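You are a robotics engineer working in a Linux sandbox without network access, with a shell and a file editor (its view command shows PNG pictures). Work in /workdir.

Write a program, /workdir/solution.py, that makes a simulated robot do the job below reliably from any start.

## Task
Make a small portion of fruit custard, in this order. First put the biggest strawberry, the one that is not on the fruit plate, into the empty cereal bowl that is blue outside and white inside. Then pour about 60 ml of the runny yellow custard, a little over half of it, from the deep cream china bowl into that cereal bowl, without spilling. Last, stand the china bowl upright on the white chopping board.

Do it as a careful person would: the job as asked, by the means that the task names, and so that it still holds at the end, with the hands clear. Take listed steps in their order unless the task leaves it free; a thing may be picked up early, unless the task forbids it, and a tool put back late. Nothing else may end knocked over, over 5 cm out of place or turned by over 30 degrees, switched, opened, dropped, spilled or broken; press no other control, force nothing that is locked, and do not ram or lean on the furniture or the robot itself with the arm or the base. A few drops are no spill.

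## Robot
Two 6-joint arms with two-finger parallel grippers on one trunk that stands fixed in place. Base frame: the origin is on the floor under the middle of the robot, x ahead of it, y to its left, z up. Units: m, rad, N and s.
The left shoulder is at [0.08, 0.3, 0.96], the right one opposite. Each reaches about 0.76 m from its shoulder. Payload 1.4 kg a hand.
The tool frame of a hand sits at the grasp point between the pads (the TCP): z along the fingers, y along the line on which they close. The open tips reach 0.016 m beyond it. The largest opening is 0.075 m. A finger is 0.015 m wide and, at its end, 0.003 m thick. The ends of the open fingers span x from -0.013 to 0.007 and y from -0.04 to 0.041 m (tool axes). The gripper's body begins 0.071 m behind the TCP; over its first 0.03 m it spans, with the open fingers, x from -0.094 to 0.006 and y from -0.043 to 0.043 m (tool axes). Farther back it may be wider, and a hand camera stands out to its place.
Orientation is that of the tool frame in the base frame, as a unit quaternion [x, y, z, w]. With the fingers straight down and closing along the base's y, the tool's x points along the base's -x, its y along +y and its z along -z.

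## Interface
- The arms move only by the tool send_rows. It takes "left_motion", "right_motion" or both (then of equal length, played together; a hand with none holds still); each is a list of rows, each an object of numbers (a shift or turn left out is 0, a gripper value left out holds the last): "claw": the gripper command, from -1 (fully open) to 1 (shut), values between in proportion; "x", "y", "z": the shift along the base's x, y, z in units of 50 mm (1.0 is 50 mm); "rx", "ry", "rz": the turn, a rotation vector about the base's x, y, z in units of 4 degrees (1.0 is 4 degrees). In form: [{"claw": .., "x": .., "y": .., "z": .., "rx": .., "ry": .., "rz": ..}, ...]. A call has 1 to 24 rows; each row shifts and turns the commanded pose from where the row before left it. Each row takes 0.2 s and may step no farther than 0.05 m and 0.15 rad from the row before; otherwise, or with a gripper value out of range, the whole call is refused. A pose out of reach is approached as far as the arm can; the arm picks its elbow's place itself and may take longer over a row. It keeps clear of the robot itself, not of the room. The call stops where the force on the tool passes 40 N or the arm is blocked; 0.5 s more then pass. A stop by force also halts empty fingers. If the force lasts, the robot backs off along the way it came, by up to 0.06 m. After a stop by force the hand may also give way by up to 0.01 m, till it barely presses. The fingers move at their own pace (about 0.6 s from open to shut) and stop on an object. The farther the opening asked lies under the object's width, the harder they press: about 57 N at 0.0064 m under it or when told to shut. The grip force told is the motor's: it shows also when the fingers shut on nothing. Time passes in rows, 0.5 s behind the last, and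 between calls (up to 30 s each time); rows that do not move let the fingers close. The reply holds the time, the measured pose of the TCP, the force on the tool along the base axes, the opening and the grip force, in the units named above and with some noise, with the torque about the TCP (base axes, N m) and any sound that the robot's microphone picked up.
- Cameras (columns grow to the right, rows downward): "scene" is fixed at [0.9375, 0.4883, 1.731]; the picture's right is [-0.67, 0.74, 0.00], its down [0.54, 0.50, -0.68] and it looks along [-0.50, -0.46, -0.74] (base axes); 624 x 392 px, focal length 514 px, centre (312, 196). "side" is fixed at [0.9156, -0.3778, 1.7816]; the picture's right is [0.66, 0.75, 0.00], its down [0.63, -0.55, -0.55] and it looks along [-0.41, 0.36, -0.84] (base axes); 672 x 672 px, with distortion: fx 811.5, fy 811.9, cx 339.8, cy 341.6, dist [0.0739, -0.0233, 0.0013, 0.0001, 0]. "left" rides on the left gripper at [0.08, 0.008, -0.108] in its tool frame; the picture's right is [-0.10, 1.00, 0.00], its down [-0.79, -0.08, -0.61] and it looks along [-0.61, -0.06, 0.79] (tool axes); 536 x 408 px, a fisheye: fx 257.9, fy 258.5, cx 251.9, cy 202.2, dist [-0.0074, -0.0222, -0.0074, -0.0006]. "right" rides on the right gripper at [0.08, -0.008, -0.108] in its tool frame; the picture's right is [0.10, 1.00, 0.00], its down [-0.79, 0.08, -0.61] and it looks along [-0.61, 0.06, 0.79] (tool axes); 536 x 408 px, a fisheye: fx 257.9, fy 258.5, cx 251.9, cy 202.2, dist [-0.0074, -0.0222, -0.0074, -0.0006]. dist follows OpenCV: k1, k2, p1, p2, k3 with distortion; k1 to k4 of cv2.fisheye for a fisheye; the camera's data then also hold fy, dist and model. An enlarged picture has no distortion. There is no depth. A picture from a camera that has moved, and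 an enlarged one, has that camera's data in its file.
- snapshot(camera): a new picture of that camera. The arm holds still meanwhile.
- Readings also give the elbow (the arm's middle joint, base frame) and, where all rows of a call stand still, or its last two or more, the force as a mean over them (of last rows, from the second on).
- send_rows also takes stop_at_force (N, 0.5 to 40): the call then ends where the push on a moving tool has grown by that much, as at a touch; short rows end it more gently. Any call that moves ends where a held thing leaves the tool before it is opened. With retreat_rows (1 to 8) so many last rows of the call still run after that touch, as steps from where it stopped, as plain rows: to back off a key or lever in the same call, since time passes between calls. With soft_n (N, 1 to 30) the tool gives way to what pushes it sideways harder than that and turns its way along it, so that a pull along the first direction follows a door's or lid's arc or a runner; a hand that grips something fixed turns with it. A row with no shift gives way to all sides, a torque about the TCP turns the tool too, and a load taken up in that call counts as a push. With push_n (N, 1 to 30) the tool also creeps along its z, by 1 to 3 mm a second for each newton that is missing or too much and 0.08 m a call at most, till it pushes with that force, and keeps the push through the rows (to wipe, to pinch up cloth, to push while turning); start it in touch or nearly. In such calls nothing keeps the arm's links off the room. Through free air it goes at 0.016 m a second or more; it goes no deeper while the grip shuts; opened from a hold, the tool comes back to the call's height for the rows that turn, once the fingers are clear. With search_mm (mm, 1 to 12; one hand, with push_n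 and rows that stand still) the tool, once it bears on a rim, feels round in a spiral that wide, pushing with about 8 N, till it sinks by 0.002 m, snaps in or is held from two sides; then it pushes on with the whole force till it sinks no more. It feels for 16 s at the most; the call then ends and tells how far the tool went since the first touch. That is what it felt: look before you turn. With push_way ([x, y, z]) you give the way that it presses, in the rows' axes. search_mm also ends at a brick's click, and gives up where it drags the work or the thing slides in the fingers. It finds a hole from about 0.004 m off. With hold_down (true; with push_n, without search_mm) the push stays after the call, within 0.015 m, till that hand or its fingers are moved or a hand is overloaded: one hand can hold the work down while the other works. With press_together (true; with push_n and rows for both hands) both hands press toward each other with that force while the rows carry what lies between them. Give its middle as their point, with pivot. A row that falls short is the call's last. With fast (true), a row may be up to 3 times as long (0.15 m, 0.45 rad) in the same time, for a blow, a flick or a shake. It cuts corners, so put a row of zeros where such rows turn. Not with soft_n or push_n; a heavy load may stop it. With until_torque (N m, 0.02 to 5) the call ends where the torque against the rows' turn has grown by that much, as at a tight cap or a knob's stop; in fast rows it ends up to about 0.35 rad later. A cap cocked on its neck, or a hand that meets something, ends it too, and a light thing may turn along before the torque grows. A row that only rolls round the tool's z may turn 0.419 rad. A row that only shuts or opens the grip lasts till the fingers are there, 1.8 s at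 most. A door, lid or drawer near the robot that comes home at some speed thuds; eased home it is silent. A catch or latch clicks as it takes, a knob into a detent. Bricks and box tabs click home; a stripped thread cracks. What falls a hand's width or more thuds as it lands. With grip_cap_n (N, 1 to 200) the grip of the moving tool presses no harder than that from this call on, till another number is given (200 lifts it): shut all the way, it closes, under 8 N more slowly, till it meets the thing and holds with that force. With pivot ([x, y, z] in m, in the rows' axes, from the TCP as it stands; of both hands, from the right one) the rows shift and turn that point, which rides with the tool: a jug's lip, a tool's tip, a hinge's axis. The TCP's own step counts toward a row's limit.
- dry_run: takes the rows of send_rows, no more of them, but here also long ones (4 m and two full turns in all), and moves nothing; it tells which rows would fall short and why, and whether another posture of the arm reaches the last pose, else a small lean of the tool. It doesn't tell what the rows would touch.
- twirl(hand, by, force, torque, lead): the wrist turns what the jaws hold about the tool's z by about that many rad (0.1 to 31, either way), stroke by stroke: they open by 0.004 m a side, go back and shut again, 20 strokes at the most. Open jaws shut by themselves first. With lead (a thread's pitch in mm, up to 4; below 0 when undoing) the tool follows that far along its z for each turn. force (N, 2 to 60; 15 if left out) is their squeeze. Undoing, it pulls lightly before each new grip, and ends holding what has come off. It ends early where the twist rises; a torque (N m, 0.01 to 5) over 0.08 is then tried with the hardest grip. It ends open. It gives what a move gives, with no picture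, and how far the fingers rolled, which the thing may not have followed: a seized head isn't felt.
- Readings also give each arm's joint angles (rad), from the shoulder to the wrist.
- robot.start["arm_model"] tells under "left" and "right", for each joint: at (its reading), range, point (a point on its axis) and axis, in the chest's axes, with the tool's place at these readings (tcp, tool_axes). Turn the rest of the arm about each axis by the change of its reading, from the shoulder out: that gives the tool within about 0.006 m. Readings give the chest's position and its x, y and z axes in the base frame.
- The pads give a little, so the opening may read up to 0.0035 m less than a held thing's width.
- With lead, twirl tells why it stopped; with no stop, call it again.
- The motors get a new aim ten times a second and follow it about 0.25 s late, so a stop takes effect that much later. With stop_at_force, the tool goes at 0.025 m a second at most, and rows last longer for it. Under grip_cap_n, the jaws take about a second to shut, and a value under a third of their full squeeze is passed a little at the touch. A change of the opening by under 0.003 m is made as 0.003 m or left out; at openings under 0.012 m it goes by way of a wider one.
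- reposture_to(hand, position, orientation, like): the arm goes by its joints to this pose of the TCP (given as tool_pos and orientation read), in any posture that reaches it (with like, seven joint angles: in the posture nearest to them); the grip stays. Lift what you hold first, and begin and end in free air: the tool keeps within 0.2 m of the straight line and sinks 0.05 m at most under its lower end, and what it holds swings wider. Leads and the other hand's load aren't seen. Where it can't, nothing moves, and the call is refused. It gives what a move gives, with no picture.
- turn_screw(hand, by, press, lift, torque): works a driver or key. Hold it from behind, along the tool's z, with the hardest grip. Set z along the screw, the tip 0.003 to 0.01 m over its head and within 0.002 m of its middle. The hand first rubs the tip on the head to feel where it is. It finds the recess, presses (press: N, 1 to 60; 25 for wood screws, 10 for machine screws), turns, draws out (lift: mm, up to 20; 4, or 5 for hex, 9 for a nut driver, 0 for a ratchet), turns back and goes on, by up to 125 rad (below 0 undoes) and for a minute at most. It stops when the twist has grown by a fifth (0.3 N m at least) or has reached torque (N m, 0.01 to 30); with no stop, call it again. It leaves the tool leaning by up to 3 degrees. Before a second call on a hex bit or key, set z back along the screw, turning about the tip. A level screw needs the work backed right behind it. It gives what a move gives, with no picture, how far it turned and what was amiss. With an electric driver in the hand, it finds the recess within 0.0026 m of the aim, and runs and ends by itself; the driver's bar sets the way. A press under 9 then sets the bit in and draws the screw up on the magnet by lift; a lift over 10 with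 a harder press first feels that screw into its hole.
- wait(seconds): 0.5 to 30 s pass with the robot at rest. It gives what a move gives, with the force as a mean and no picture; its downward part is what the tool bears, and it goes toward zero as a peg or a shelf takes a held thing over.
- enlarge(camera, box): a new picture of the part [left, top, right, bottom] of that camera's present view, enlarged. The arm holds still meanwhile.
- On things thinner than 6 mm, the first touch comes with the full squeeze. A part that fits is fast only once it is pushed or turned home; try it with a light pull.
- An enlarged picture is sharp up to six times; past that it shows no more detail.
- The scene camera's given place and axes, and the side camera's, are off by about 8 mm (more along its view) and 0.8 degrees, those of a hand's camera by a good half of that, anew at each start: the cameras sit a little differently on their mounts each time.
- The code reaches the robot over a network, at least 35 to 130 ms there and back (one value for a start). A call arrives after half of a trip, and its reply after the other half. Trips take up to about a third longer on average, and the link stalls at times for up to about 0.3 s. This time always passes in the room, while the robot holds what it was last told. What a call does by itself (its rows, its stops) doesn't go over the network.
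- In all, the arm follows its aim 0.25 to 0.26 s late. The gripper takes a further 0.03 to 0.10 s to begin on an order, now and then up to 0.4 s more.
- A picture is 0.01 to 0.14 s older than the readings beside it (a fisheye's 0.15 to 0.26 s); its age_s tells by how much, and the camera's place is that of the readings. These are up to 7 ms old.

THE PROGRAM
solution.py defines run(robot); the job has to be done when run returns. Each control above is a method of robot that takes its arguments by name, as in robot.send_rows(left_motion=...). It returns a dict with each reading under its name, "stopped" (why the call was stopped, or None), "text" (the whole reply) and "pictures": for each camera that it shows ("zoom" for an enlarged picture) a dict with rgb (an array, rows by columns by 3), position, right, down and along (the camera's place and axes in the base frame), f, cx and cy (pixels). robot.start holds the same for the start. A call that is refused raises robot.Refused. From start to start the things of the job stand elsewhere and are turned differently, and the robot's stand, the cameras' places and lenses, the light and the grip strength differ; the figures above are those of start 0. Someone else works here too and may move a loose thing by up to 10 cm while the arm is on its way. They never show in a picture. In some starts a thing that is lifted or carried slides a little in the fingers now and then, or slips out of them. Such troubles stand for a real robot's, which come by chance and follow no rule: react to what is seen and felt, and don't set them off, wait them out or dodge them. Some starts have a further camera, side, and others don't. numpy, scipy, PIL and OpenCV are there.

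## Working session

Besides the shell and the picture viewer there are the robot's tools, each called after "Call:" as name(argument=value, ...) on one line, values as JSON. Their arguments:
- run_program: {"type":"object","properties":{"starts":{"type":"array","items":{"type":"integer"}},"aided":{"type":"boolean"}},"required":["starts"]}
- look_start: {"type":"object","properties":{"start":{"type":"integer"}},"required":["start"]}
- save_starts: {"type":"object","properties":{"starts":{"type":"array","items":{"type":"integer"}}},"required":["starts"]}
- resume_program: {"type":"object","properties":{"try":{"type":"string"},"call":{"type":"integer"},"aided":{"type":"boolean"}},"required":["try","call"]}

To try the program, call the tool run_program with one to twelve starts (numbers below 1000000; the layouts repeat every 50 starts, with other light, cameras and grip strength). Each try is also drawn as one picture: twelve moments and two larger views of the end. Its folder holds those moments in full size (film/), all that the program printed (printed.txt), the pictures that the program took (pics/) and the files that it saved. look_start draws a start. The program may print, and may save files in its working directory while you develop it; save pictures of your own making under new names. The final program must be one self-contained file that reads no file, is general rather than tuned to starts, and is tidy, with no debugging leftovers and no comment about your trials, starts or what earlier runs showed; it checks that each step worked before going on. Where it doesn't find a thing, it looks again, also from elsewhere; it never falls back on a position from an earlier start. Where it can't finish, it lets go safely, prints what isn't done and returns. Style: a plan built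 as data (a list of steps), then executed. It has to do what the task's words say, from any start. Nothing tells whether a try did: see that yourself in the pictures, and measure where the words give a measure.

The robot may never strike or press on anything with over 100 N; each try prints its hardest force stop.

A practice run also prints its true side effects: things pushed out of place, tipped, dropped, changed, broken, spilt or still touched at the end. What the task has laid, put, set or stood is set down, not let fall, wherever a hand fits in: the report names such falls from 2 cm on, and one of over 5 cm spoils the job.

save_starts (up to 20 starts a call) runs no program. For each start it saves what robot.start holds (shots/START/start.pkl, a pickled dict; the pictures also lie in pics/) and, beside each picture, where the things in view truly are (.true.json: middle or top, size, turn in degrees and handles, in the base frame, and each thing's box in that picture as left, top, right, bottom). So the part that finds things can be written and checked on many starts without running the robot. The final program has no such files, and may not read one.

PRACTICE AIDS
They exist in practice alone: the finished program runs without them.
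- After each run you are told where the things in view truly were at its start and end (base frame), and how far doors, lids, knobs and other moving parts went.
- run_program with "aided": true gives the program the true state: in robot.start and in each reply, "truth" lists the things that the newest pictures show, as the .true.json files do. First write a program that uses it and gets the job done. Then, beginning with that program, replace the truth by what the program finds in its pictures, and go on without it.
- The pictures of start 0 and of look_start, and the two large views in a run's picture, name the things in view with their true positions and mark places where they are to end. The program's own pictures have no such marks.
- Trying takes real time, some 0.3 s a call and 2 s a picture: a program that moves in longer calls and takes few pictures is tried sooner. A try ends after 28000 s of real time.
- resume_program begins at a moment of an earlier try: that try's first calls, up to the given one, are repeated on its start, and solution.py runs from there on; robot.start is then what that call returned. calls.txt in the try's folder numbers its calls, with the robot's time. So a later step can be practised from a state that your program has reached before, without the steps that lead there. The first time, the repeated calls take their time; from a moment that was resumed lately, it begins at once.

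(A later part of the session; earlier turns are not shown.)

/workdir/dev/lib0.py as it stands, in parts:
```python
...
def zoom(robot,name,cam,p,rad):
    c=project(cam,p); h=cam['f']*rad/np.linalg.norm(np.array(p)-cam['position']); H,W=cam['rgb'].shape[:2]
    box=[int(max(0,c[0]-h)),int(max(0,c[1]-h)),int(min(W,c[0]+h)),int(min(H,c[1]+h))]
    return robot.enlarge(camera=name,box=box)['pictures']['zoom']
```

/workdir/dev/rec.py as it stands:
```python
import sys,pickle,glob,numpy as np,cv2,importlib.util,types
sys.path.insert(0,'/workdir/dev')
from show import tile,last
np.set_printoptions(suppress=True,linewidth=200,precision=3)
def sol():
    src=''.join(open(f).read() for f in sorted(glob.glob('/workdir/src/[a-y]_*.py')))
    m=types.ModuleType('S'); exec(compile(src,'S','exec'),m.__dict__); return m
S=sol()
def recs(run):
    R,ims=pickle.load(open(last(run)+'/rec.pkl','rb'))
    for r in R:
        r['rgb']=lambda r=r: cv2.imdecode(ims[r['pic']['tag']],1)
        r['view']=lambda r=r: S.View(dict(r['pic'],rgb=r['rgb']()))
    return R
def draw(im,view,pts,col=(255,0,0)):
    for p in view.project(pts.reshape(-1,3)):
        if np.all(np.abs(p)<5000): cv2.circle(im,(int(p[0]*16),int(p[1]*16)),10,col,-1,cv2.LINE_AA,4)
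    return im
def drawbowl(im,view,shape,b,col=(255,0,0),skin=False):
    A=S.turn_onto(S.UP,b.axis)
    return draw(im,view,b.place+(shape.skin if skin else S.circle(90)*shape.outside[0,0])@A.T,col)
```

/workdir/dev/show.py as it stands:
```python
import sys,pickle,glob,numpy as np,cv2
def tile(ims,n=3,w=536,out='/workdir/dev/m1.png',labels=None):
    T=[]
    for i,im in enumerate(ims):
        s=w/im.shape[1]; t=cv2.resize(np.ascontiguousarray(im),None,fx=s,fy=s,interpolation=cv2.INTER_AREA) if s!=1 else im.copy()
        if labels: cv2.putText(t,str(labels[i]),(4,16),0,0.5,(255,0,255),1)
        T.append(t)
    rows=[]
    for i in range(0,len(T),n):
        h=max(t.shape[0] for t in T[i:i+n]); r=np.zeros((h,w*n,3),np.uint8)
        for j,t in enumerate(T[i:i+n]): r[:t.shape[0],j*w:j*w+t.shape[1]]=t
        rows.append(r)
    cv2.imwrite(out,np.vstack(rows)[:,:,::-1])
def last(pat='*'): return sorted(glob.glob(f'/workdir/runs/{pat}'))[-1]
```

```bash
cd /workdir; sed -n '/STEP pour/,$p' runs/043_start17454/log.txt | grep -v "find_\|level_by\|swing\|fit_\|custard_in\|rim_grip_pose\|settle" | cut -c1-220 | head -90
```

```text
  55.7 STEP pour 60 ml of custard into the cereal bowl call 41
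  56.7   before open [276.6 -301.6 1021.5] w 0.0464  TRUE big straw [606.0 -139.0 926.0] tilt 0  TRUE china [495.0 -332.0 926.0] tilt 0  TRUE cereal bowl [592.0 -145.0 934.0] tilt 0
  70.3   come_down (calls 58-58) miss [0.9 1.1 1.1]
  71.7    WIDTH call 59 send_rows 0.0365 -> 0.0068 [0.4661, -0.3733, 0.9486]
  71.7   shut (calls 59-59) right at [466.1 -373.3 935.5] width 0.0068 force 53.3 TRUE big straw [606.0 -139.0 926.0] tilt 0 TRUE china [493.0 -331.0 927.0] tilt 5
  74.4    MOVED china [-4.0 1.0 0.0] call 61 send_rows hand [0.4602, -0.3724, 0.9498]
  77.1    WIDTH call 63 send_rows 0.0068 -> 0.0065 [0.4656, -0.373, 0.9605]
  87.7   aim (calls 66-77) grip [3.4 50.3 2.3] [-0.772  0.261 -0.579] target [597.4 -152.4 968.0] yaw 63 lip 45 lean [ 2.5  0.6 -2.9] TRUE cereal bowl [592.0 -145.0 934.0] tilt 0
  92.3   gauge (calls 78-81) CUSTARD 107.4 POURED 0.0
  96.5   tip (calls 82-84) to 20.0 read 19.4 TRUE china [629.0 -203.0 1007.0] tilt 19
 104.3   tip (calls 85-89) to 36.6 read 36.0 TRUE china [627.0 -202.0 1024.0] tilt 35
 107.1    hold read 37.6 want 36.6 w 0.0065  TRUE china [629.0 -202.0 1026.0] tilt 37
 108.3    hold read 37.6 want 36.6 w 0.0065  TRUE china [629.0 -202.0 1026.0] tilt 37
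 109.6    hold read 37.6 want 36.6 w 0.0065  TRUE china [629.0 -202.0 1026.0] tilt 37
 111.2   tip (calls 94-94) to 24.6 read 26.4 TRUE china [625.0 -200.0 1030.0] tilt 26
 116.4   tip (calls 96-97) to 0.0 read 1.8 TRUE china [610.0 -205.0 1019.0] tilt 2
 117.8   aim (calls 98-103) grip [3.4 50.4 2.2] [-0.774  0.26  -0.577] target [598.5 -150.9 968.0] yaw 63 lip 45 lean [ 2.5  0.6 -2.9] TRUE cereal bowl [592.0 -145.0 934.0] tilt 0
 122.4   gauge (calls 104-107) CUSTARD 58.4 POURED 49.0
 126.7   tip (calls 108-110) to 20.0 read 18.2 TRUE china [630.0 -201.0 1008.0] tilt 18
 134.5    WIDTH call 115 send_rows 0.0065 -> 0.0057 [0.6116, -0.2324, 1.0686]
 134.5   tip (calls 111-115) to 39.9 read 38.2 TRUE china [631.0 -198.0 1023.0] tilt 39
 136.1    WIDTH call 116 send_rows 0.0057 -> 0.0053 [0.6101, -0.2382, 1.0701]
 136.1   tip (calls 116-116) to 27.9 read 27.2 TRUE china [626.0 -198.0 1031.0] tilt 29
 142.2   tip (calls 118-120) to 0.0 read 0.2 TRUE china [612.0 -202.0 1018.0] tilt 3
 143.4   aim (calls 121-126) LOOSE grip [4.6 49.9 3.2] [-0.733  0.26  -0.629] target [598.8 -154.2 968.0] yaw 63 lip 45 lean [ 2.5  0.6 -2.9] TRUE cereal bowl [592.0 -145.0 934.0] tilt 0
 143.4     standing_pose [473.0 -377.8 943.4] pitch 51 roll 15 rel 
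 158.6   touch_down (calls 130-138) z-h 21 19 15 11 5 0 -5 -5 -5 -5 TRUE china [498.0 -331.0 926.0] tilt 2
 158.6   before open [477.2 -379.0 938.3] w 0.0053  TRUE big straw [606.0 -139.0 926.0] tilt 0  TRUE china [498.0 -331.0 926.0] tilt 2  TRUE cereal bowl [592.0 -145.0 934.0] tilt 0
 159.5    WIDTH call 139 send_rows 0.0053 -> 0.0353 [0.4772, -0.3778, 0.9516]
 165.0   before open [276.8 -300.9 1020.0] w 0.0353  TRUE big straw [606.0 -139.0 926.0] tilt 0  TRUE china [499.0 -331.0 926.0] tilt 0  TRUE cereal bowl [592.0 -145.0 934.0] tilt 0
 166.8    WIDTH call 145 send_rows 0.0353 -> 0.0384 [0.2769, -0.3009, 1.0333]
 180.5   come_down (calls 160-161) miss [-0.8 1.1 0.1]
 182.1    WIDTH call 162 send_rows 0.0384 -> 0.0065 [0.4701, -0.3707, 0.9475]
 182.1    MOVED china [-3.0 3.0 2.0] call 162 send_rows hand [0.4701, -0.3707, 0.9475]
 182.1   shut (calls 162-162) right at [470.1 -370.7 935.0] width 0.0065 force 53.0 TRUE big straw [606.0 -139.0 926.0] tilt 0 TRUE china [496.0 -328.0 928.0] tilt 6
 184.8    MOVED china [-5.0 1.0 0.0] call 164 send_rows hand [0.4633, -0.3696, 0.9485]
 193.4    WIDTH call 170 send_rows 0.0065 -> 0.0061 [0.5956, -0.2573, 1.0426]
 196.1   aim (calls 168-178) grip [3.4 50.4 1.9] [-0.717  0.288 -0.635] target [596.6 -149.8 968.0] yaw 63 lip 45 lean [ 2.6  1.  -2.8] TRUE cereal bowl [592.0 -145.0 934.0] tilt 0
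 200.6   gauge (calls 179-182) CUSTARD 55.7 POURED 51.7
 204.8   tip (calls 183-185) to 20.0 read 19.2 TRUE china [628.0 -200.0 1005.0] tilt 19
 212.6   tip (calls 186-190) to 36.6 read 35.8 TRUE china [625.0 -199.0 1021.0] tilt 35
 215.4    hold read 37.3 want 36.6 w 0.0061  TRUE china [628.0 -200.0 1024.0] tilt 37
 216.7    hold read 37.3 want 36.6 w 0.0061  TRUE china [628.0 -200.0 1024.0] tilt 37
 217.9    hold read 37.3 want 36.6 w 0.0061  TRUE china [628.0 -200.0 1024.0] tilt 37
 219.5   tip (calls 195-195) to 24.6 read 25.9 TRUE china [623.0 -197.0 1030.0] tilt 25
 224.7   tip (calls 197-198) to 0.0 read 1.9 TRUE china [610.0 -202.0 1019.0] tilt 2
 226.1   aim (calls 199-204) grip [4.5 49.9 2.9] [-0.715  0.288 -0.637] target [597.7 -150.4 968.0] yaw 63 lip 45 lean [ 2.6  1.  -2.8] TRUE cereal bowl [592.0 -145.0 934.0] tilt 0
 230.7   gauge (calls 205-208) CUSTARD 55.1 POURED 52.3
 234.9   tip (calls 209-211) to 20.0 read 18.1 TRUE china [630.0 -201.0 1008.0] tilt 17
 242.7   tip (calls 212-216) to 38.7 read 37.0 TRUE china [626.0 -199.0 1025.0] tilt 36
 245.6    hold read 38.9 want 38.7 w 0.0061  TRUE china [627.0 -198.0 1026.0] tilt 38
 246.8    hold read 38.9 want 38.7 w 0.0061  TRUE china [627.0 -198.0 1026.0] tilt 38
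 248.1    hold read 38.9 want 38.7 w 0.0061  TRUE china [627.0 -198.0 1026.0] tilt 38
 249.6   tip (calls 221-221) to 26.7 read 27.8 TRUE china [623.0 -198.0 1032.0] tilt 27
 255.9   tip (calls 223-225) to 0.0 read 1.5 TRUE china [611.0 -202.0 1019.0] tilt 1
 257.2   aim (calls 226-231) grip [3.0 50.5 1.6] [-0.72   0.289 -0.631] target [596.8 -153.1 968.0] yaw 63 lip 45 lean [ 2.6  1.  -2.8] TRUE cereal bowl [592.0 -145.0 934.0] tilt 0
 261.8   gauge (calls 232-235) CUSTARD 55.0 POURED 52.4
 266.1   tip (calls 236-238) to 20.0 read 18.2 TRUE china [629.0 -204.0 1003.0] tilt 18
 267.6    WIDTH call 239 send_rows 0.0061 -> 0.0057 [0.6168, -0.2447, 1.0492]
 267.6   tip (calls 239-239) to 40.2 read 21.1 TRUE china [630.0 -204.0 1012.0] tilt 23
 269.2   tip (calls 240-240) to 11.4 read 11.0 TRUE china [620.0 -201.0 1028.0] tilt 13
 272.8   tip (calls 242-242) to 0.0 read 0.4 TRUE china [609.0 -204.0 1022.0] tilt 2
 274.1   aim (calls 243-248) grip [5.7 49.4 3.9] [-0.686  0.288 -0.668] target [598.2 -154.0 968.0] yaw 63 lip 45 lean [ 2.6  1.  -2.8] TRUE cereal bowl [592.0 -145.0 934.0] tilt 0
 278.8   gauge (calls 249-252) CUSTARD 54.6 POURED 52.8
 283.0   tip (calls 253-255) to 20.0 read 20.5 TRUE china [632.0 -203.0 1012.0] tilt 20
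 291.0   tip (calls 256-260) to 36.6 read 37.1 TRUE china [629.0 -201.0 1025.0] tilt 37
 293.6    hold read 37.7 want 36.6 w 0.0057  TRUE china [627.0 -203.0 1027.0] tilt 37
 294.9    hold read 37.7 want 36.6 w 0.0057  TRUE china [627.0 -203.0 1027.0] tilt 37
 296.1    hold read 37.7 want 36.6 w 0.0057  TRUE china [627.0 -203.0 1027.0] tilt 37
 297.7   tip (calls 265-265) to 24.6 read 26.0 TRUE china [627.0 -201.0 1032.0] tilt 26
 302.9   tip (calls 267-268) to 0.0 read 1.7 TRUE china [611.0 -206.0 1021.0] tilt 2
 304.3   aim (calls 269-274) grip [4.0 50.1 2.3] [-0.682  0.288 -0.673] target [597.6 -154.6 968.0] yaw 63 lip 45 lean [ 2.6  1.  -2.8] TRUE cereal bowl [592.0 -145.0 934.0] tilt 0
 308.9   gauge (calls 275-278) CUSTARD 53.2 POURED 54.2
 313.1   tip (calls 279-281) to 20.0 read 18.9 TRUE china [630.0 -205.0 1013.0] tilt 18
 314.7    WIDTH call 282 send_rows 0.0057 -> 0.0053 [0.616, -0.2452, 1.055]
 314.7   tip (calls 282-282) to 38.5 read 22.5 TRUE china [631.0 -205.0 1017.0] tilt 24
 316.2   tip (calls 283-283) to 11.7 read 12.0 TRUE china [623.0 -202.0 1027.0] tilt 14
 319.9   tip (calls 285-285) to 0.0 read 1.0 TRUE china [611.0 -205.0 1023.0] tilt 3
 321.0   aim (calls 286-291) LOOSE grip [5.0 49.7 3.3] [-0.647  0.289 -0.706] target [596.9 -154.4 968.0] yaw 63 lip 45 lean [ 2.6  1.  -2.8] TRUE cereal bowl [592.0 -145.0 934.0] tilt 0
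 321.0     standing_pose [478.2 -375.8 942.2] pitch 45 roll 17 rel 
 336.1   touch_down (calls 295-303) z-h 19 15 12 9 7 1 -4 -5 -5 -5 TRUE china [501.0 -328.0 926.0] tilt 2
 336.1   before open [480.7 -375.5 937.4] w 0.0053  TRUE big straw [606.0 -139.0 926.0] tilt 0  TRUE china [501.0 -328.0 926.0] tilt 2  TRUE cereal bowl [592.0 -145.0 934.0] tilt 0
 337.1    WIDTH call 304 send_rows 0.0053 -> 0.0353 [0.4808, -0.3757, 0.95]
 342.6   before open [276.8 -300.6 1020.0] w 0.0353  TRUE big straw [606.0 -139.0 926.0] tilt 0  TRUE china [502.0 -328.0 926.0] tilt 0  TRUE cereal bowl [592.0 -145.0 934.0] tilt 0
 344.6    WIDTH call 310 send_rows 0.0353 -> 0.0384 [0.2769, -0.3005, 1.033]
 356.1   come_down (calls 322-323) miss [0.8 0.6 0.4]
 357.6    WIDTH call 324 send_rows 0.0384 -> 0.0068 [0.4743, -0.3684, 0.9479]
 357.6   shut (calls 324-324) right at [474.3 -368.4 935.0] width 0.0068 force 53.3 TRUE big straw [606.0 -139.0 926.0] tilt 0 TRUE china [499.0 -326.0 927.0] tilt 5
 360.3    MOVED china [-7.0 0.0 -1.0] call 326 send_rows hand [0.4668, -0.3672, 0.9483]
 361.7    MOVED china [2.0 -1.0 4.0] call 327 send_rows hand [0.4695, -0.3696, 0.9533]
```

View /workdir/runs/043_start17454/film.png

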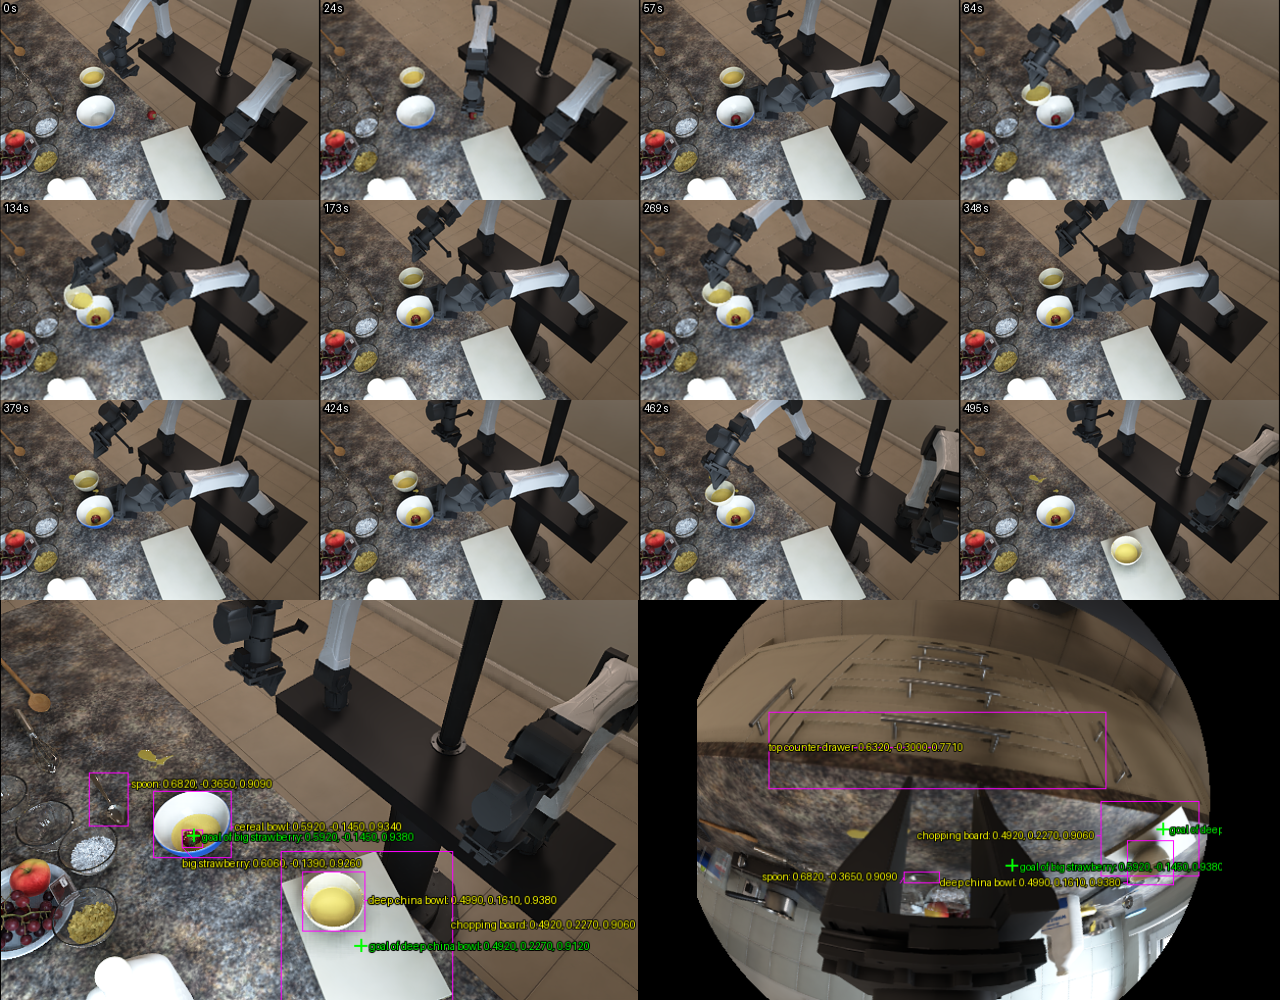

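```bash
cd /workdir; ls runs/043_start17454/ runs/043_start17454/film; ls runs/043_start17454/pics | head -60; sed -n 15,34p runs/043_start17454/calls.txt | cut -c1-250
```

```text
runs/043_start17454/:
calls.txt
film
film.png
log.txt
pics
printed.txt
rec.pkl
solution.py

runs/043_start17454/film:
00_0s.png
01_24s.png
02_57s.png
03_84s.png
04_134s.png
05_173s.png
06_269s.png
07_348s.png
08_379s.png
09_424s.png
10_462s.png
11_495s.png
000_left.json
000_left.png
000_right.json
000_right.png
000_scene.json
000_scene.png
000_side.json
000_side.png
001_scene.json
001_scene.png
002_side.json
002_side.png
008_right.json
008_right.png
012_right.json
012_right.png
013_scene.json
013_scene.png
014_side.json
014_side.png
016_right.json
016_right.png
017_scene.json
017_scene.png
018_side.json
018_side.png
027_right.json
027_right.png
028_scene.json
028_scene.png
029_side.json
029_side.png
040_scene.json
040_scene.png
041_side.json
041_side.png
047_left.json
047_left.png
048_zoom.json
048_zoom.png
051_scene.json
051_scene.png
052_side.json
052_side.png
057_right.json
057_right.png
058_scene.json
058_scene.png
059_side.json
059_side.png
062_right.json
062_right.png
063_scene.json
063_scene.png
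064_side.json
064_side.png
077_left.json
077_left.png
078_zoom.json
078_zoom.png
15 14.7 s snapshot
16 14.8 s snapshot
17 17.5 s send_rows
18 19.1 s send_rows
19 23.7 s send_rows
20 25.9 s send_rows
21 28.5 s send_rows
22 29.2 s send_rows
23 29.3 s snapshot
24 29.5 s snapshot
25 29.5 s snapshot
26 32.1 s send_rows
27 32.8 s send_rows
28 36.2 s send_rows
29 36.9 s send_rows
30 37.7 s send_rows
31 38.5 s send_rows
32 40.8 s send_rows
33 43.2 s send_rows
34 43.2 s snapshot
```

```bash
cd /workdir; grep -h "shut.*right.*TRUE big" runs/0[34]*/log.txt | awk '{for(i=1;i<=NF;i++) if($i=="width" && $(i+1)>0.02) print $(i+1), $(i+3)}' | sort -k2 -n | awk '{print $2}' | uniq -c | tr '\n' ' '; sed -n '/ 361.7/,$p' runs/043_start17454/log.txt | grep -v "find_\|level_by\|swing\|fit_\|custard_in\|rim_grip_pose\|settle" | cut -c1-220 | head -40
```

```text
      1 1.3       2 2.5       1 2.7       1 2.8       1 3.1       1 3.2       3 3.5       1 3.6       5 3.8       4 3.9       3 4.2       3 4.3       1 4.4       1 4.5       1 4.8       4 5.0       1 5.1       2 5.3       1 5.5       1 5.6       1 5.7       2 5.8       3 5.9       2 6.0       2 6.1       1 6.2       2 6.3       2 6.4       1 6.5       2 6.6       1 6.7       1 6.9       2 7.0       3 7.2       1 14.2       1 16.9       1 18.0       1 18.8       1 19.6  361.7    MOVED china [2.0 -1.0 4.0] call 327 send_rows hand [0.4695, -0.3696, 0.9533]
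 368.5    WIDTH call 333 send_rows 0.0068 -> 0.0 [0.5217, -0.337, 1.0593]
 368.5    ! call 333 stopped in row 5 (right hand): the held thing left the tool; the commanded pose is now the measured one ['stopped in row 5 (right hand): the held thing left the tool; the commanded pose is now the me
 370.5   X aim Trouble('the right arm was stopped: stopped in row 5 (right hand): the held thing left the tool; the commanded pose is now the measured one')
 370.5   before open [521.7 -337.0 1046.4] w 0.0000  TRUE big straw [606.0 -139.0 926.0] tilt 0  TRUE china [527.0 -331.0 926.0] tilt 0  TRUE cereal bowl [592.0 -145.0 934.0] tilt 0
 371.5    WIDTH call 335 send_rows 0.0 -> 0.03 [0.5218, -0.3369, 1.0593]
 373.9   before open [277.4 -301.0 1013.6] w 0.0300  TRUE big straw [606.0 -139.0 926.0] tilt 0  TRUE china [527.0 -331.0 926.0] tilt 0  TRUE cereal bowl [592.0 -145.0 934.0] tilt 0
 375.6    WIDTH call 339 send_rows 0.03 -> 0.0369 [0.2769, -0.3007, 1.0277]
 387.2   come_down (calls 351-352) miss [0.4 0.6 -0.2]
 388.6    WIDTH call 353 send_rows 0.0369 -> 0.0065 [0.4982, -0.371, 0.9477]
 388.6   shut (calls 353-353) right at [498.2 -371.0 934.5] width 0.0065 force 53.0 TRUE big straw [606.0 -139.0 926.0] tilt 0 TRUE china [524.0 -329.0 927.0] tilt 4
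 391.3    MOVED china [-5.0 1.0 -1.0] call 355 send_rows hand [0.492, -0.3698, 0.9486]
 392.8    MOVED china [1.0 0.0 4.0] call 356 send_rows hand [0.4934, -0.3714, 0.9529]
 399.9    WIDTH call 361 send_rows 0.0065 -> 0.0053 [0.5966, -0.2577, 1.0448]
 400.8   aim (calls 359-365) LOOSE grip [4.7 49.9 3.2] [-0.696  0.275 -0.664] target [596.9 -154.6 968.0] yaw 63 lip 45 lean [ 2.3  0.6 -2.6] TRUE cereal bowl [592.0 -145.0 934.0] tilt 0
 400.8     standing_pose [496.2 -371.0 942.7] pitch 48 roll 16 rel 
 416.1    MOVED china [4.0 0.0 1.0] call 377 send_rows hand [0.5015, -0.3728, 0.9492]
 416.8   touch_down (calls 369-378) z-h 21 18 13 12 7 3 -3 -6 -6 -7 -6 TRUE china [530.0 -331.0 927.0] tilt 3
 416.8   before open [501.5 -373.0 936.3] w 0.0053  TRUE big straw [606.0 -139.0 926.0] tilt 0  TRUE china [530.0 -331.0 927.0] tilt 3  TRUE cereal bowl [592.0 -145.0 934.0] tilt 0
 417.8    WIDTH call 379 send_rows 0.0053 -> 0.0353 [0.5027, -0.3718, 0.9506]
 423.5   before open [277.2 -303.7 1020.3] w 0.0353  TRUE big straw [606.0 -139.0 926.0] tilt 0  TRUE china [531.0 -331.0 926.0] tilt 0  TRUE cereal bowl [592.0 -145.0 934.0] tilt 0
 425.4    WIDTH call 385 send_rows 0.0353 -> 0.0384 [0.2767, -0.3034, 1.0335]
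 436.4   come_down (calls 397-398) miss [0.9 -0.1 -0.2]
 438.0    WIDTH call 399 send_rows 0.0384 -> 0.0065 [0.5029, -0.372, 0.9478]
 438.0   shut (calls 399-399) right at [502.9 -372.0 934.2] width 0.0065 force 52.8 TRUE big straw [606.0 -139.0 926.0] tilt 0 TRUE china [529.0 -329.0 927.0] tilt 5
 452.5   aim (calls 405-416) grip [1.8 51.0 1.1] [-0.766  0.264 -0.587] target [597.3 -150.8 968.0] yaw 63 lip 45 lean [ 2.4  0.7 -2.7] TRUE cereal bowl [592.0 -145.0 934.0] tilt 0
 457.1   gauge (calls 417-420) CUSTARD 48.5 POURED 58.9
 457.1 STEP result True
 457.1 STEP stand the china bowl on the chopping board call 422
 461.8     standing_pose [499.7 115.5 951.6] pitch 54 roll 15 rel 
 468.1    WIDTH call 426 send_rows 0.0065 -> 0.0053 [0.4828, 0.0572, 1.038]
 480.8   touch_down (calls 434-439) z-h 17 12 7 5 2 2 2 TRUE china [496.0 161.0 941.0] tilt 8
 480.8   before open [502.2 118.6 953.6] w 0.0053  TRUE big straw [606.0 -139.0 926.0] tilt 0  TRUE china [496.0 161.0 941.0] tilt 8  TRUE cereal bowl [592.0 -145.0 934.0] tilt 0
 481.9    WIDTH call 440 send_rows 0.0053 -> 0.0353 [0.5042, 0.1202, 0.9708]
 490.3 STEP result True
 490.3 STEP clear the hands call 445
 494.7 STEP result True
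 494.7 cpu 33
```

```bash
cd /workdir; cat > /tmp/v.py <<'E'
import sys; sys.path.insert(0,'dev')
from rec import *
d='runs/043_start17454/pics/'
L=lambda f: cv2.cvtColor(cv2.imread(f),cv2.COLOR_BGR2RGB)
ims=[L(d+'016_right.png'),L(d+'027_right.png'),L(d+'048_zoom.png'),L(d+'078_zoom.png')]
o=sorted(glob.glob('runs/043_start29630/pics/*zoom.png'))[0]; ims.append(L(o))
o=sorted(glob.glob('runs/043_start44801/pics/*zoom.png'))[0]; ims.append(L(o))
tile(ims,3,530,labels=['016','027','048','078','29630','44801'])
E
python /tmp/v.py
```

```text
(no output)
```

View /workdir/dev/m1.png

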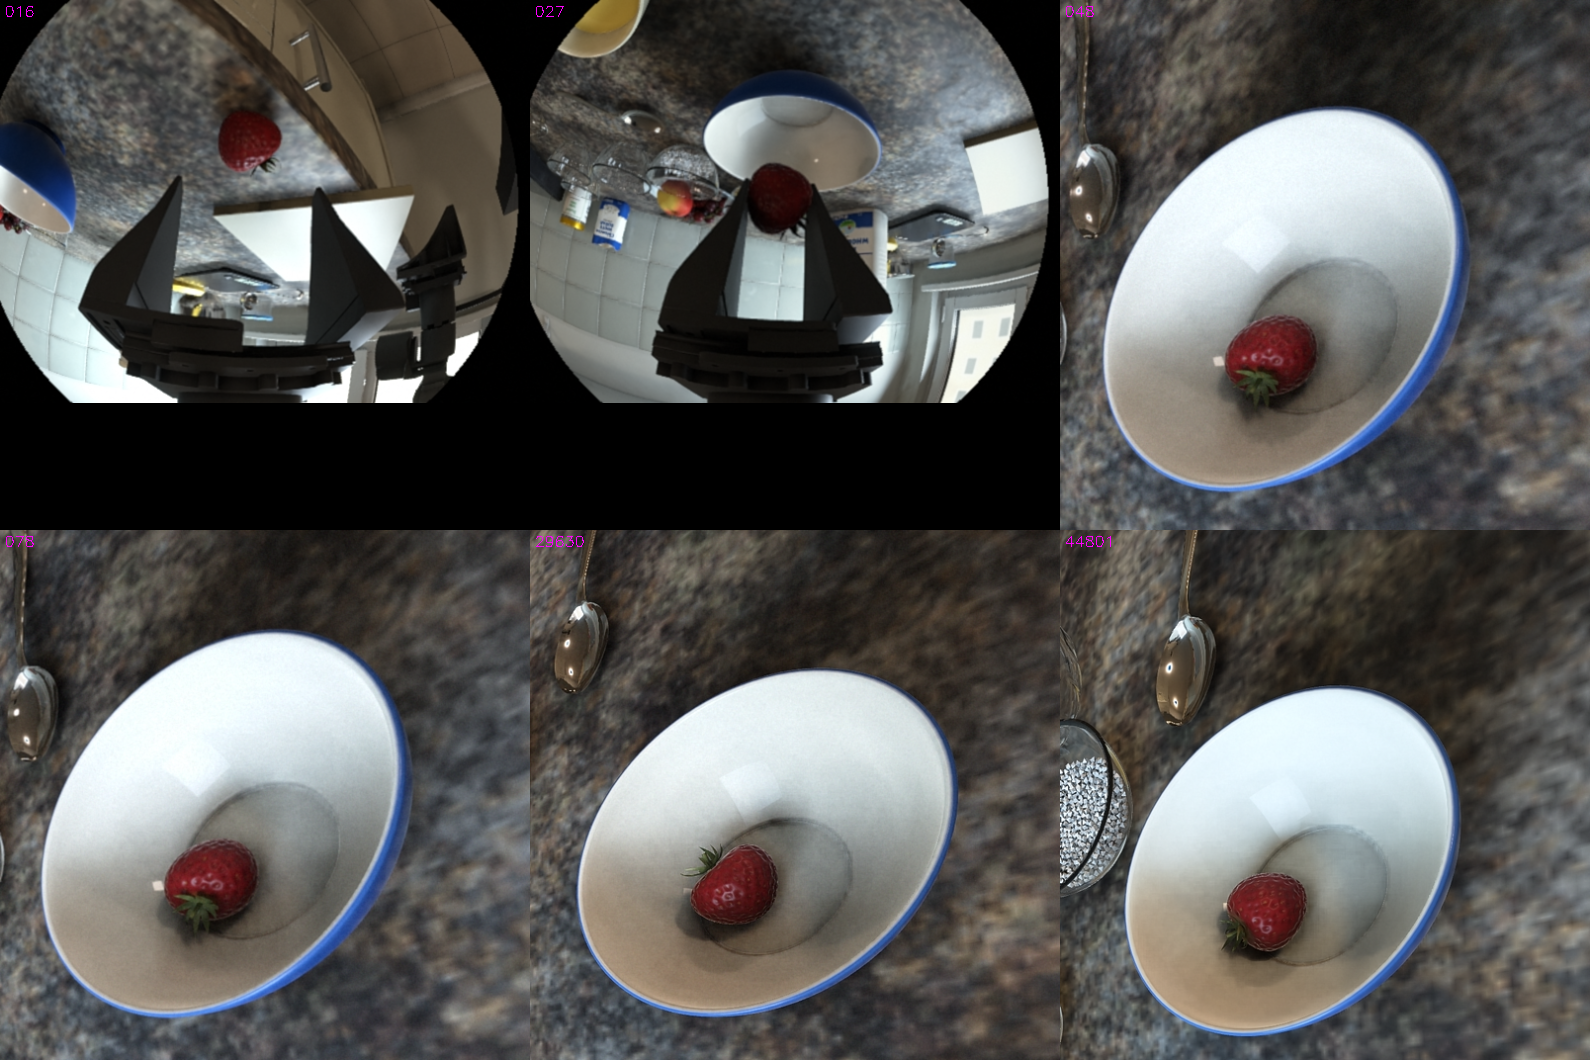

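```bash
cd /workdir; cp solution.py dev/solution_dev_043.py; printf 'def run(robot):\n    print({k: v for k, v in robot.start.items() if k.startswith("right_")})\n' > solution.py
```

```text
(no output)
```

Call:
resume_program(try="043_start17454", call=20)

```text
start 17454: the program ran to its end; ended at 26 s after 0 calls; force stops 0; side effects: strawberry broken; strawberry is still touched; picture: runs/044_start17454/film.png
truly, at the start (base frame, m): big strawberry middle [0.422, -0.009, 0.918], turned -34.0 degrees; cereal bowl middle [0.592, -0.145, 0.934], turned -90.0 degrees; deep china bowl middle [0.495, -0.332, 0.926], turned 149.0 degrees; chopping board top [0.492, 0.227, 0.912], turned 69.0 degrees; chopping board middle [0.492, 0.227, 0.906], turned 69.0 degrees; top counter drawer middle [0.632, -0.3, 0.771], slid to 0.0 (shut 0.0, open 0.475); spoon middle [0.682, -0.365, 0.909], turned 85.0 degrees; baking cupboard door middle [0.434, 0.313, 0.506], turned to 0.0 degrees (shut 0.0, open 108.0); kitchen scale tare button middle [0.708, 0.239, 0.919], slid to -0.0 (shut 0.0, open 0.002); second counter drawer middle [0.632, -0.3, 0.629], slid to 0.0 (shut 0.0, open 0.475)
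truly, at the end (base frame, m): big strawberry middle [0.417, -0.007, 1.007], turned -33.0 degrees; cereal bowl middle [0.592, -0.145, 0.934], turned -90.0 degrees; deep china bowl middle [0.495, -0.332, 0.926], turned 149.0 degrees; chopping board top [0.492, 0.227, 0.912], turned 69.0 degrees; chopping board middle [0.492, 0.227, 0.906], turned 69.0 degrees; kitchen scale tare button middle [0.708, 0.239, 0.919], slid to -0.0 (shut 0.0, open 0.002); baking cupboard door middle [0.434, 0.313, 0.506], turned to 0.0 degrees (shut 0.0, open 108.0); glass sugar bowl middle [0.77, -0.238, 0.926], turned -90.0 degrees; spoon middle [0.682, -0.365, 0.909], turned 85.0 degrees; top counter drawer middle [0.632, -0.3, 0.771], slid to 0.0 (shut 0.0, open 0.475); milk bottle middle [0.838, 0.118, 1.021], turned -24.0 degrees; smoked glass bowl middle [0.839, -0.108, 0.926], turned -90.0 degrees
truly, parts that move: top counter drawer slides from 0 (shut) to 475 (open) mm: 0 at the start, 0 to 0 on the way, 0 at the end; baking cupboard door turns from 0 (shut) to 108 (open) degrees: 0 at the start, 0 to 0 on the way, 0 at the end; kitchen scale tare button slides from 0 (shut) to 2 (open) mm: -0 at the start, -0 to -0 on the way, -0 at the end; second counter drawer slides from 0 (shut) to 475 (open) mm: 0 at the start, 0 to 0 on the way, 0 at the end
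{'right_tool_pos': [0.4127, -0.006, 1.0161], 'right_orientation': [-0.331, 0.916, 0.077, 0.212], 'right_wrist_force': [-7.8, -7.2, -5.7], 'right_ft_torque': [0.03, -0.09, -0.03], 'right_width': 0.0327, 'right_gripper_force': 6.5, 'right_joint angles': [0.696, 0.506, 0.0, 1.061, 1.119, 1.573, 0.002], 'right_elbow': [0.174, -0.2051, 1.1909]}
```

Call:
resume_program(try="043_start17454", call=33)

```text
start 17454: the program ran to its end; ended at 43 s after 0 calls; force stops 0; side effects: strawberry broken; picture: runs/045_start17454/film.png
truly, at the start (base frame, m): big strawberry middle [0.422, -0.009, 0.918], turned -34.0 degrees; cereal bowl middle [0.592, -0.145, 0.934], turned -90.0 degrees; deep china bowl middle [0.495, -0.332, 0.926], turned 149.0 degrees; chopping board top [0.492, 0.227, 0.912], turned 69.0 degrees; chopping board middle [0.492, 0.227, 0.906], turned 69.0 degrees; top counter drawer middle [0.632, -0.3, 0.771], slid to 0.0 (shut 0.0, open 0.475); spoon middle [0.682, -0.365, 0.909], turned 85.0 degrees; baking cupboard door middle [0.434, 0.313, 0.506], turned to 0.0 degrees (shut 0.0, open 108.0); kitchen scale tare button middle [0.708, 0.239, 0.919], slid to -0.0 (shut 0.0, open 0.002); second counter drawer middle [0.632, -0.3, 0.629], slid to 0.0 (shut 0.0, open 0.475)
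truly, at the end (base frame, m): big strawberry middle [0.603, -0.139, 0.926], turned -54.0 degrees; cereal bowl middle [0.592, -0.145, 0.934], turned -90.0 degrees; deep china bowl middle [0.495, -0.332, 0.926], turned 149.0 degrees; chopping board top [0.492, 0.227, 0.912], turned 69.0 degrees; chopping board middle [0.492, 0.227, 0.906], turned 69.0 degrees; baking cupboard door middle [0.434, 0.313, 0.506], turned to 0.0 degrees (shut 0.0, open 108.0); kitchen scale tare button middle [0.708, 0.239, 0.919], slid to -0.0 (shut 0.0, open 0.002); spoon middle [0.682, -0.365, 0.909], turned 85.0 degrees; top counter drawer middle [0.632, -0.3, 0.771], slid to 0.0 (shut 0.0, open 0.475)
truly, parts that move: top counter drawer slides from 0 (shut) to 475 (open) mm: 0 at the start, 0 to 0 on the way, 0 at the end; baking cupboard door turns from 0 (shut) to 108 (open) degrees: 0 at the start, 0 to 0 on the way, 0 at the end; kitchen scale tare button slides from 0 (shut) to 2 (open) mm: -0 at the start, -0 to -0 on the way, -0 at the end; second counter drawer slides from 0 (shut) to 475 (open) mm: 0 at the start, 0 to 0 on the way, 0 at the end
{'right_tool_pos': [0.2808, -0.3006, 1.0414], 'right_orientation': [-0.003, 0.989, 0.0, 0.146], 'right_wrist_force': [3.5, -0.2, 3.4], 'right_ft_torque': [0.05, -0.05, 0.04], 'right_width': 0.0464, 'right_gripper_force': 0.0, 'right_joint angles': [-0.003, -0.264, 0.0, 1.796, 1.318, 1.569, -0.009], 'right_elbow': [0.011, -0.3001, 1.2149]}
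```

Call:
resume_program(try="043_start17454", call=19)

```text
start 17454: the program ran to its end; ended at 24 s after 0 calls; force stops 0; side effects: strawberry broken; strawberry is still touched; picture: runs/046_start17454/film.png
truly, at the start (base frame, m): big strawberry middle [0.422, -0.009, 0.918], turned -34.0 degrees; cereal bowl middle [0.592, -0.145, 0.934], turned -90.0 degrees; deep china bowl middle [0.495, -0.332, 0.926], turned 149.0 degrees; chopping board top [0.492, 0.227, 0.912], turned 69.0 degrees; chopping board middle [0.492, 0.227, 0.906], turned 69.0 degrees; top counter drawer middle [0.632, -0.3, 0.771], slid to 0.0 (shut 0.0, open 0.475); spoon middle [0.682, -0.365, 0.909], turned 85.0 degrees; baking cupboard door middle [0.434, 0.313, 0.506], turned to 0.0 degrees (shut 0.0, open 108.0); kitchen scale tare button middle [0.708, 0.239, 0.919], slid to -0.0 (shut 0.0, open 0.002); second counter drawer middle [0.632, -0.3, 0.629], slid to 0.0 (shut 0.0, open 0.475)
truly, at the end (base frame, m): big strawberry middle [0.418, -0.007, 0.918], turned -33.0 degrees; cereal bowl middle [0.592, -0.145, 0.934], turned -90.0 degrees; deep china bowl middle [0.495, -0.332, 0.926], turned 149.0 degrees; chopping board top [0.492, 0.227, 0.912], turned 69.0 degrees; chopping board middle [0.492, 0.227, 0.906], turned 69.0 degrees; kitchen scale tare button middle [0.708, 0.239, 0.919], slid to -0.0 (shut 0.0, open 0.002); top counter drawer middle [0.632, -0.3, 0.771], slid to 0.0 (shut 0.0, open 0.475); baking cupboard door middle [0.434, 0.313, 0.506], turned to 0.0 degrees (shut 0.0, open 108.0); spoon middle [0.682, -0.365, 0.909], turned 85.0 degrees; glass sugar bowl middle [0.77, -0.238, 0.926], turned -90.0 degrees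; smoked glass bowl middle [0.839, -0.108, 0.926], turned -90.0 degrees; milk bottle middle [0.838, 0.118, 1.021], turned -24.0 degrees
truly, parts that move: top counter drawer slides from 0 (shut) to 475 (open) mm: 0 at the start, 0 to 0 on the way, 0 at the end; baking cupboard door turns from 0 (shut) to 108 (open) degrees: 0 at the start, 0 to 0 on the way, 0 at the end; kitchen scale tare button slides from 0 (shut) to 2 (open) mm: -0 at the start, -0 to -0 on the way, -0 at the end; second counter drawer slides from 0 (shut) to 475 (open) mm: 0 at the start, 0 to 0 on the way, 0 at the end
{'right_tool_pos': [0.4131, -0.0048, 0.9277], 'right_orientation': [-0.331, 0.918, 0.075, 0.207], 'right_wrist_force': [-3.7, -2.7, -0.2], 'right_mean force': [0.28, 0.48, -0.4], 'right_ft_torque': [-0.01, -0.03, -0.06], 'right_width': 0.0323, 'right_gripper_force': 5.5, 'right_joint angles': [0.696, 0.499, 0.0, 1.426, 0.775, 1.573, 0.003], 'right_elbow': [0.1721, -0.206, 1.192]}
```

```bash
cd /workdir; for d in runs/0[2-4]*/; do [ -f $d/log.txt ] && grep -h "shut.*right.*TRUE big" $d/log.txt | awk -v d=$d '{for(i=1;i<=NF;i++) if($i=="width" && $(i+1)>0.02) print d, $1, $(i+1), $(i+3)}'; done | sort -k4 -n | tail -22; echo; for d in runs/0[2-4]*/; do [ -f $d/log.txt ] && grep -h "shut.*right.*TRUE big" $d/log.txt | awk -v d=$d '{for(i=1;i<=NF;i++) if($i=="width" && $(i+1)>0.02) print $(i+1)}'; done | sort -n | uniq -c | awk '{printf "%s:%s ", $2,$1}'
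```

```text
runs/040_start28833/ 25.2 0.0347 6.7
runs/025_start831/ 20.5 0.0345 6.9
runs/030_start6610/ 19.9 0.0336 6.9
runs/033_start871428/ 21.3 0.0361 7.0
runs/033_start970459/ 17.8 0.0343 7.0
runs/027_start2708/ 18.5 0.0346 7.2
runs/030_start6231/ 19.9 0.0344 7.2
runs/033_start870408/ 18.8 0.0345 7.2
runs/042_start695509/ 24.3 0.0345 7.2
runs/022_start528/ 18.2 0.0362 7.9
runs/021_start18/ 22.3 0.0339 9.6
runs/041_start64931/ 26.6 0.0331 14.2
runs/029_start5417/ 18.4 0.0338 16.9
runs/041_start506017/ 18.9 0.0336 16.9
runs/026_start1539/ 49.7 0.0326 17.7
runs/028_start4237/ 58.0 0.0339 17.7
runs/030_start5417/ 17.7 0.0340 18.0
runs/025_start1337/ 19.3 0.0340 18.1
runs/025_start1236/ 19.6 0.0335 18.4
runs/041_start40763/ 30.1 0.0341 18.8
runs/027_start2505/ 17.4 0.0338 19.2
runs/042_start129360/ 19.2 0.0336 19.6

0.0317:1 0.0318:1 0.0323:1 0.0326:1 0.0330:1 0.0331:1 0.0335:1 0.0336:4 0.0338:3 0.0339:3 0.0340:4 0.0341:1 0.0342:6 0.0343:3 0.0344:4 0.0345:9 0.0346:9 0.0347:4 0.0348:3 0.0349:3 0.0350:2 0.0352:1 0.0353:4 0.0354:3 0.0355:3 0.0356:4 0.0357:5 0.0359:3 0.0360:2 0.0361:2 0.0362:1 0.0364:1 0.0365:3 0.0366:2 0.0367:4 0.0368:3 0.0369:5 0.0371:8 0.0372:3 
```

```bash
cd /workdir; cat > solution.py <<'E'
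def run(robot):
    t=robot.start['time_s']
    def go(tag, rows, **k):
        nonlocal t
        r=robot.send_rows(right_motion=rows, **k)
        print(tag, 'dt %.2f'%(r['time_s']-t), r['right_width'], r['right_gripper_force'], r['stopped']); t=r['time_s']
    c=lambda w:[{'claw':1-2*w/0.075}]
    go('044', c(0.044))
    for i in range(6):
        go('shut', [{'claw':1.0}], grip_cap_n=4)
        go('  still', [{},{}])
        go('  044', c(0.044))
E
```

```text
(no output)
```

Call:
resume_program(try="043_start17454", call=18)

```text
start 17454: the program ran to its end; ended at 39 s after 19 calls; force stops 0; side effects: none; picture: runs/047_start17454/film.png
truly, at the start (base frame, m): big strawberry middle [0.422, -0.009, 0.918], turned -34.0 degrees; cereal bowl middle [0.592, -0.145, 0.934], turned -90.0 degrees; deep china bowl middle [0.495, -0.332, 0.926], turned 149.0 degrees; chopping board top [0.492, 0.227, 0.912], turned 69.0 degrees; chopping board middle [0.492, 0.227, 0.906], turned 69.0 degrees; top counter drawer middle [0.632, -0.3, 0.771], slid to 0.0 (shut 0.0, open 0.475); spoon middle [0.682, -0.365, 0.909], turned 85.0 degrees; baking cupboard door middle [0.434, 0.313, 0.506], turned to 0.0 degrees (shut 0.0, open 108.0); kitchen scale tare button middle [0.708, 0.239, 0.919], slid to -0.0 (shut 0.0, open 0.002); second counter drawer middle [0.632, -0.3, 0.629], slid to 0.0 (shut 0.0, open 0.475)
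truly, at the end (base frame, m): big strawberry middle [0.419, -0.007, 0.918], turned -33.0 degrees; cereal bowl middle [0.592, -0.145, 0.934], turned -90.0 degrees; deep china bowl middle [0.495, -0.332, 0.926], turned 149.0 degrees; chopping board top [0.492, 0.227, 0.912], turned 69.0 degrees; chopping board middle [0.492, 0.227, 0.906], turned 69.0 degrees; kitchen scale tare button middle [0.708, 0.239, 0.919], slid to -0.0 (shut 0.0, open 0.002); top counter drawer middle [0.632, -0.3, 0.771], slid to 0.0 (shut 0.0, open 0.475); baking cupboard door middle [0.434, 0.313, 0.506], turned to 0.0 degrees (shut 0.0, open 108.0); glass sugar bowl middle [0.77, -0.238, 0.926], turned -90.0 degrees; spoon middle [0.682, -0.365, 0.909], turned 85.0 degrees; smoked glass bowl middle [0.839, -0.108, 0.926], turned -90.0 degrees; milk bottle middle [0.838, 0.118, 1.021], turned -24.0 degrees
truly, parts that move: top counter drawer slides from 0 (shut) to 475 (open) mm: 0 at the start, 0 to 0 on the way, 0 at the end; baking cupboard door turns from 0 (shut) to 108 (open) degrees: 0 at the start, 0 to 0 on the way, 0 at the end; kitchen scale tare button slides from 0 (shut) to 2 (open) mm: -0 at the start, -0 to -0 on the way, -0 at the end; second counter drawer slides from 0 (shut) to 475 (open) mm: 0 at the start, 0 to 0 on the way, 0 at the end
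044 dt 0.90 0.0441 0.0 None
shut dt 1.20 0.0357 3.3 None
  still dt 0.90 0.0357 4.1 None
  044 dt 1.00 0.0437 0.1 None
shut dt 1.30 0.035 5.3 None
  still dt 1.00 0.035 5.2 None
  044 dt 1.00 0.0441 0.0 None
shut dt 1.30 0.0353 4.5 None
  still dt 1.00 0.0353 5.3 None
  044 dt 1.10 0.0441 0.1 None
shut dt 1.60 0.0357 3.4 None
  still dt 1.00 0.0357 3.3 None
  044 dt 0.70 0.0437 0.1 None
shut dt 1.20 0.0353 3.6 None
  still dt 0.90 0.0353 4.2 None
  044 dt 0.80 0.0433 0.0 None
shut dt 1.30 0.0353 4.0 None
  still dt 1.00 0.0353 4.3 None
  044 dt 0.90 0.0445 0.0 None
```

```bash
cd /workdir; cat > solution.py <<'E'
def run(robot):
    t=robot.start['time_s']
    def go(rows, **k):
        nonlocal t
        r=robot.send_rows(right_motion=rows, **k); dt=r['time_s']-t; t=r['time_s']
        return '%.1fs %.1f %.1fN'%(dt, 1000*r['right_width'], r['right_gripper_force'])
    c=lambda w:[{'claw':1-2*w/0.075}]
    for w0,n in((0.045,60),(0.075,40)):
        out=[]
        for i in range(n):
            go(c(w0))
            out.append(go([{'claw':1.0},{},{}], grip_cap_n=4))
        print(w0,' | '.join(out))
    go(c(0.06))
E
```

```text
(no output)
```

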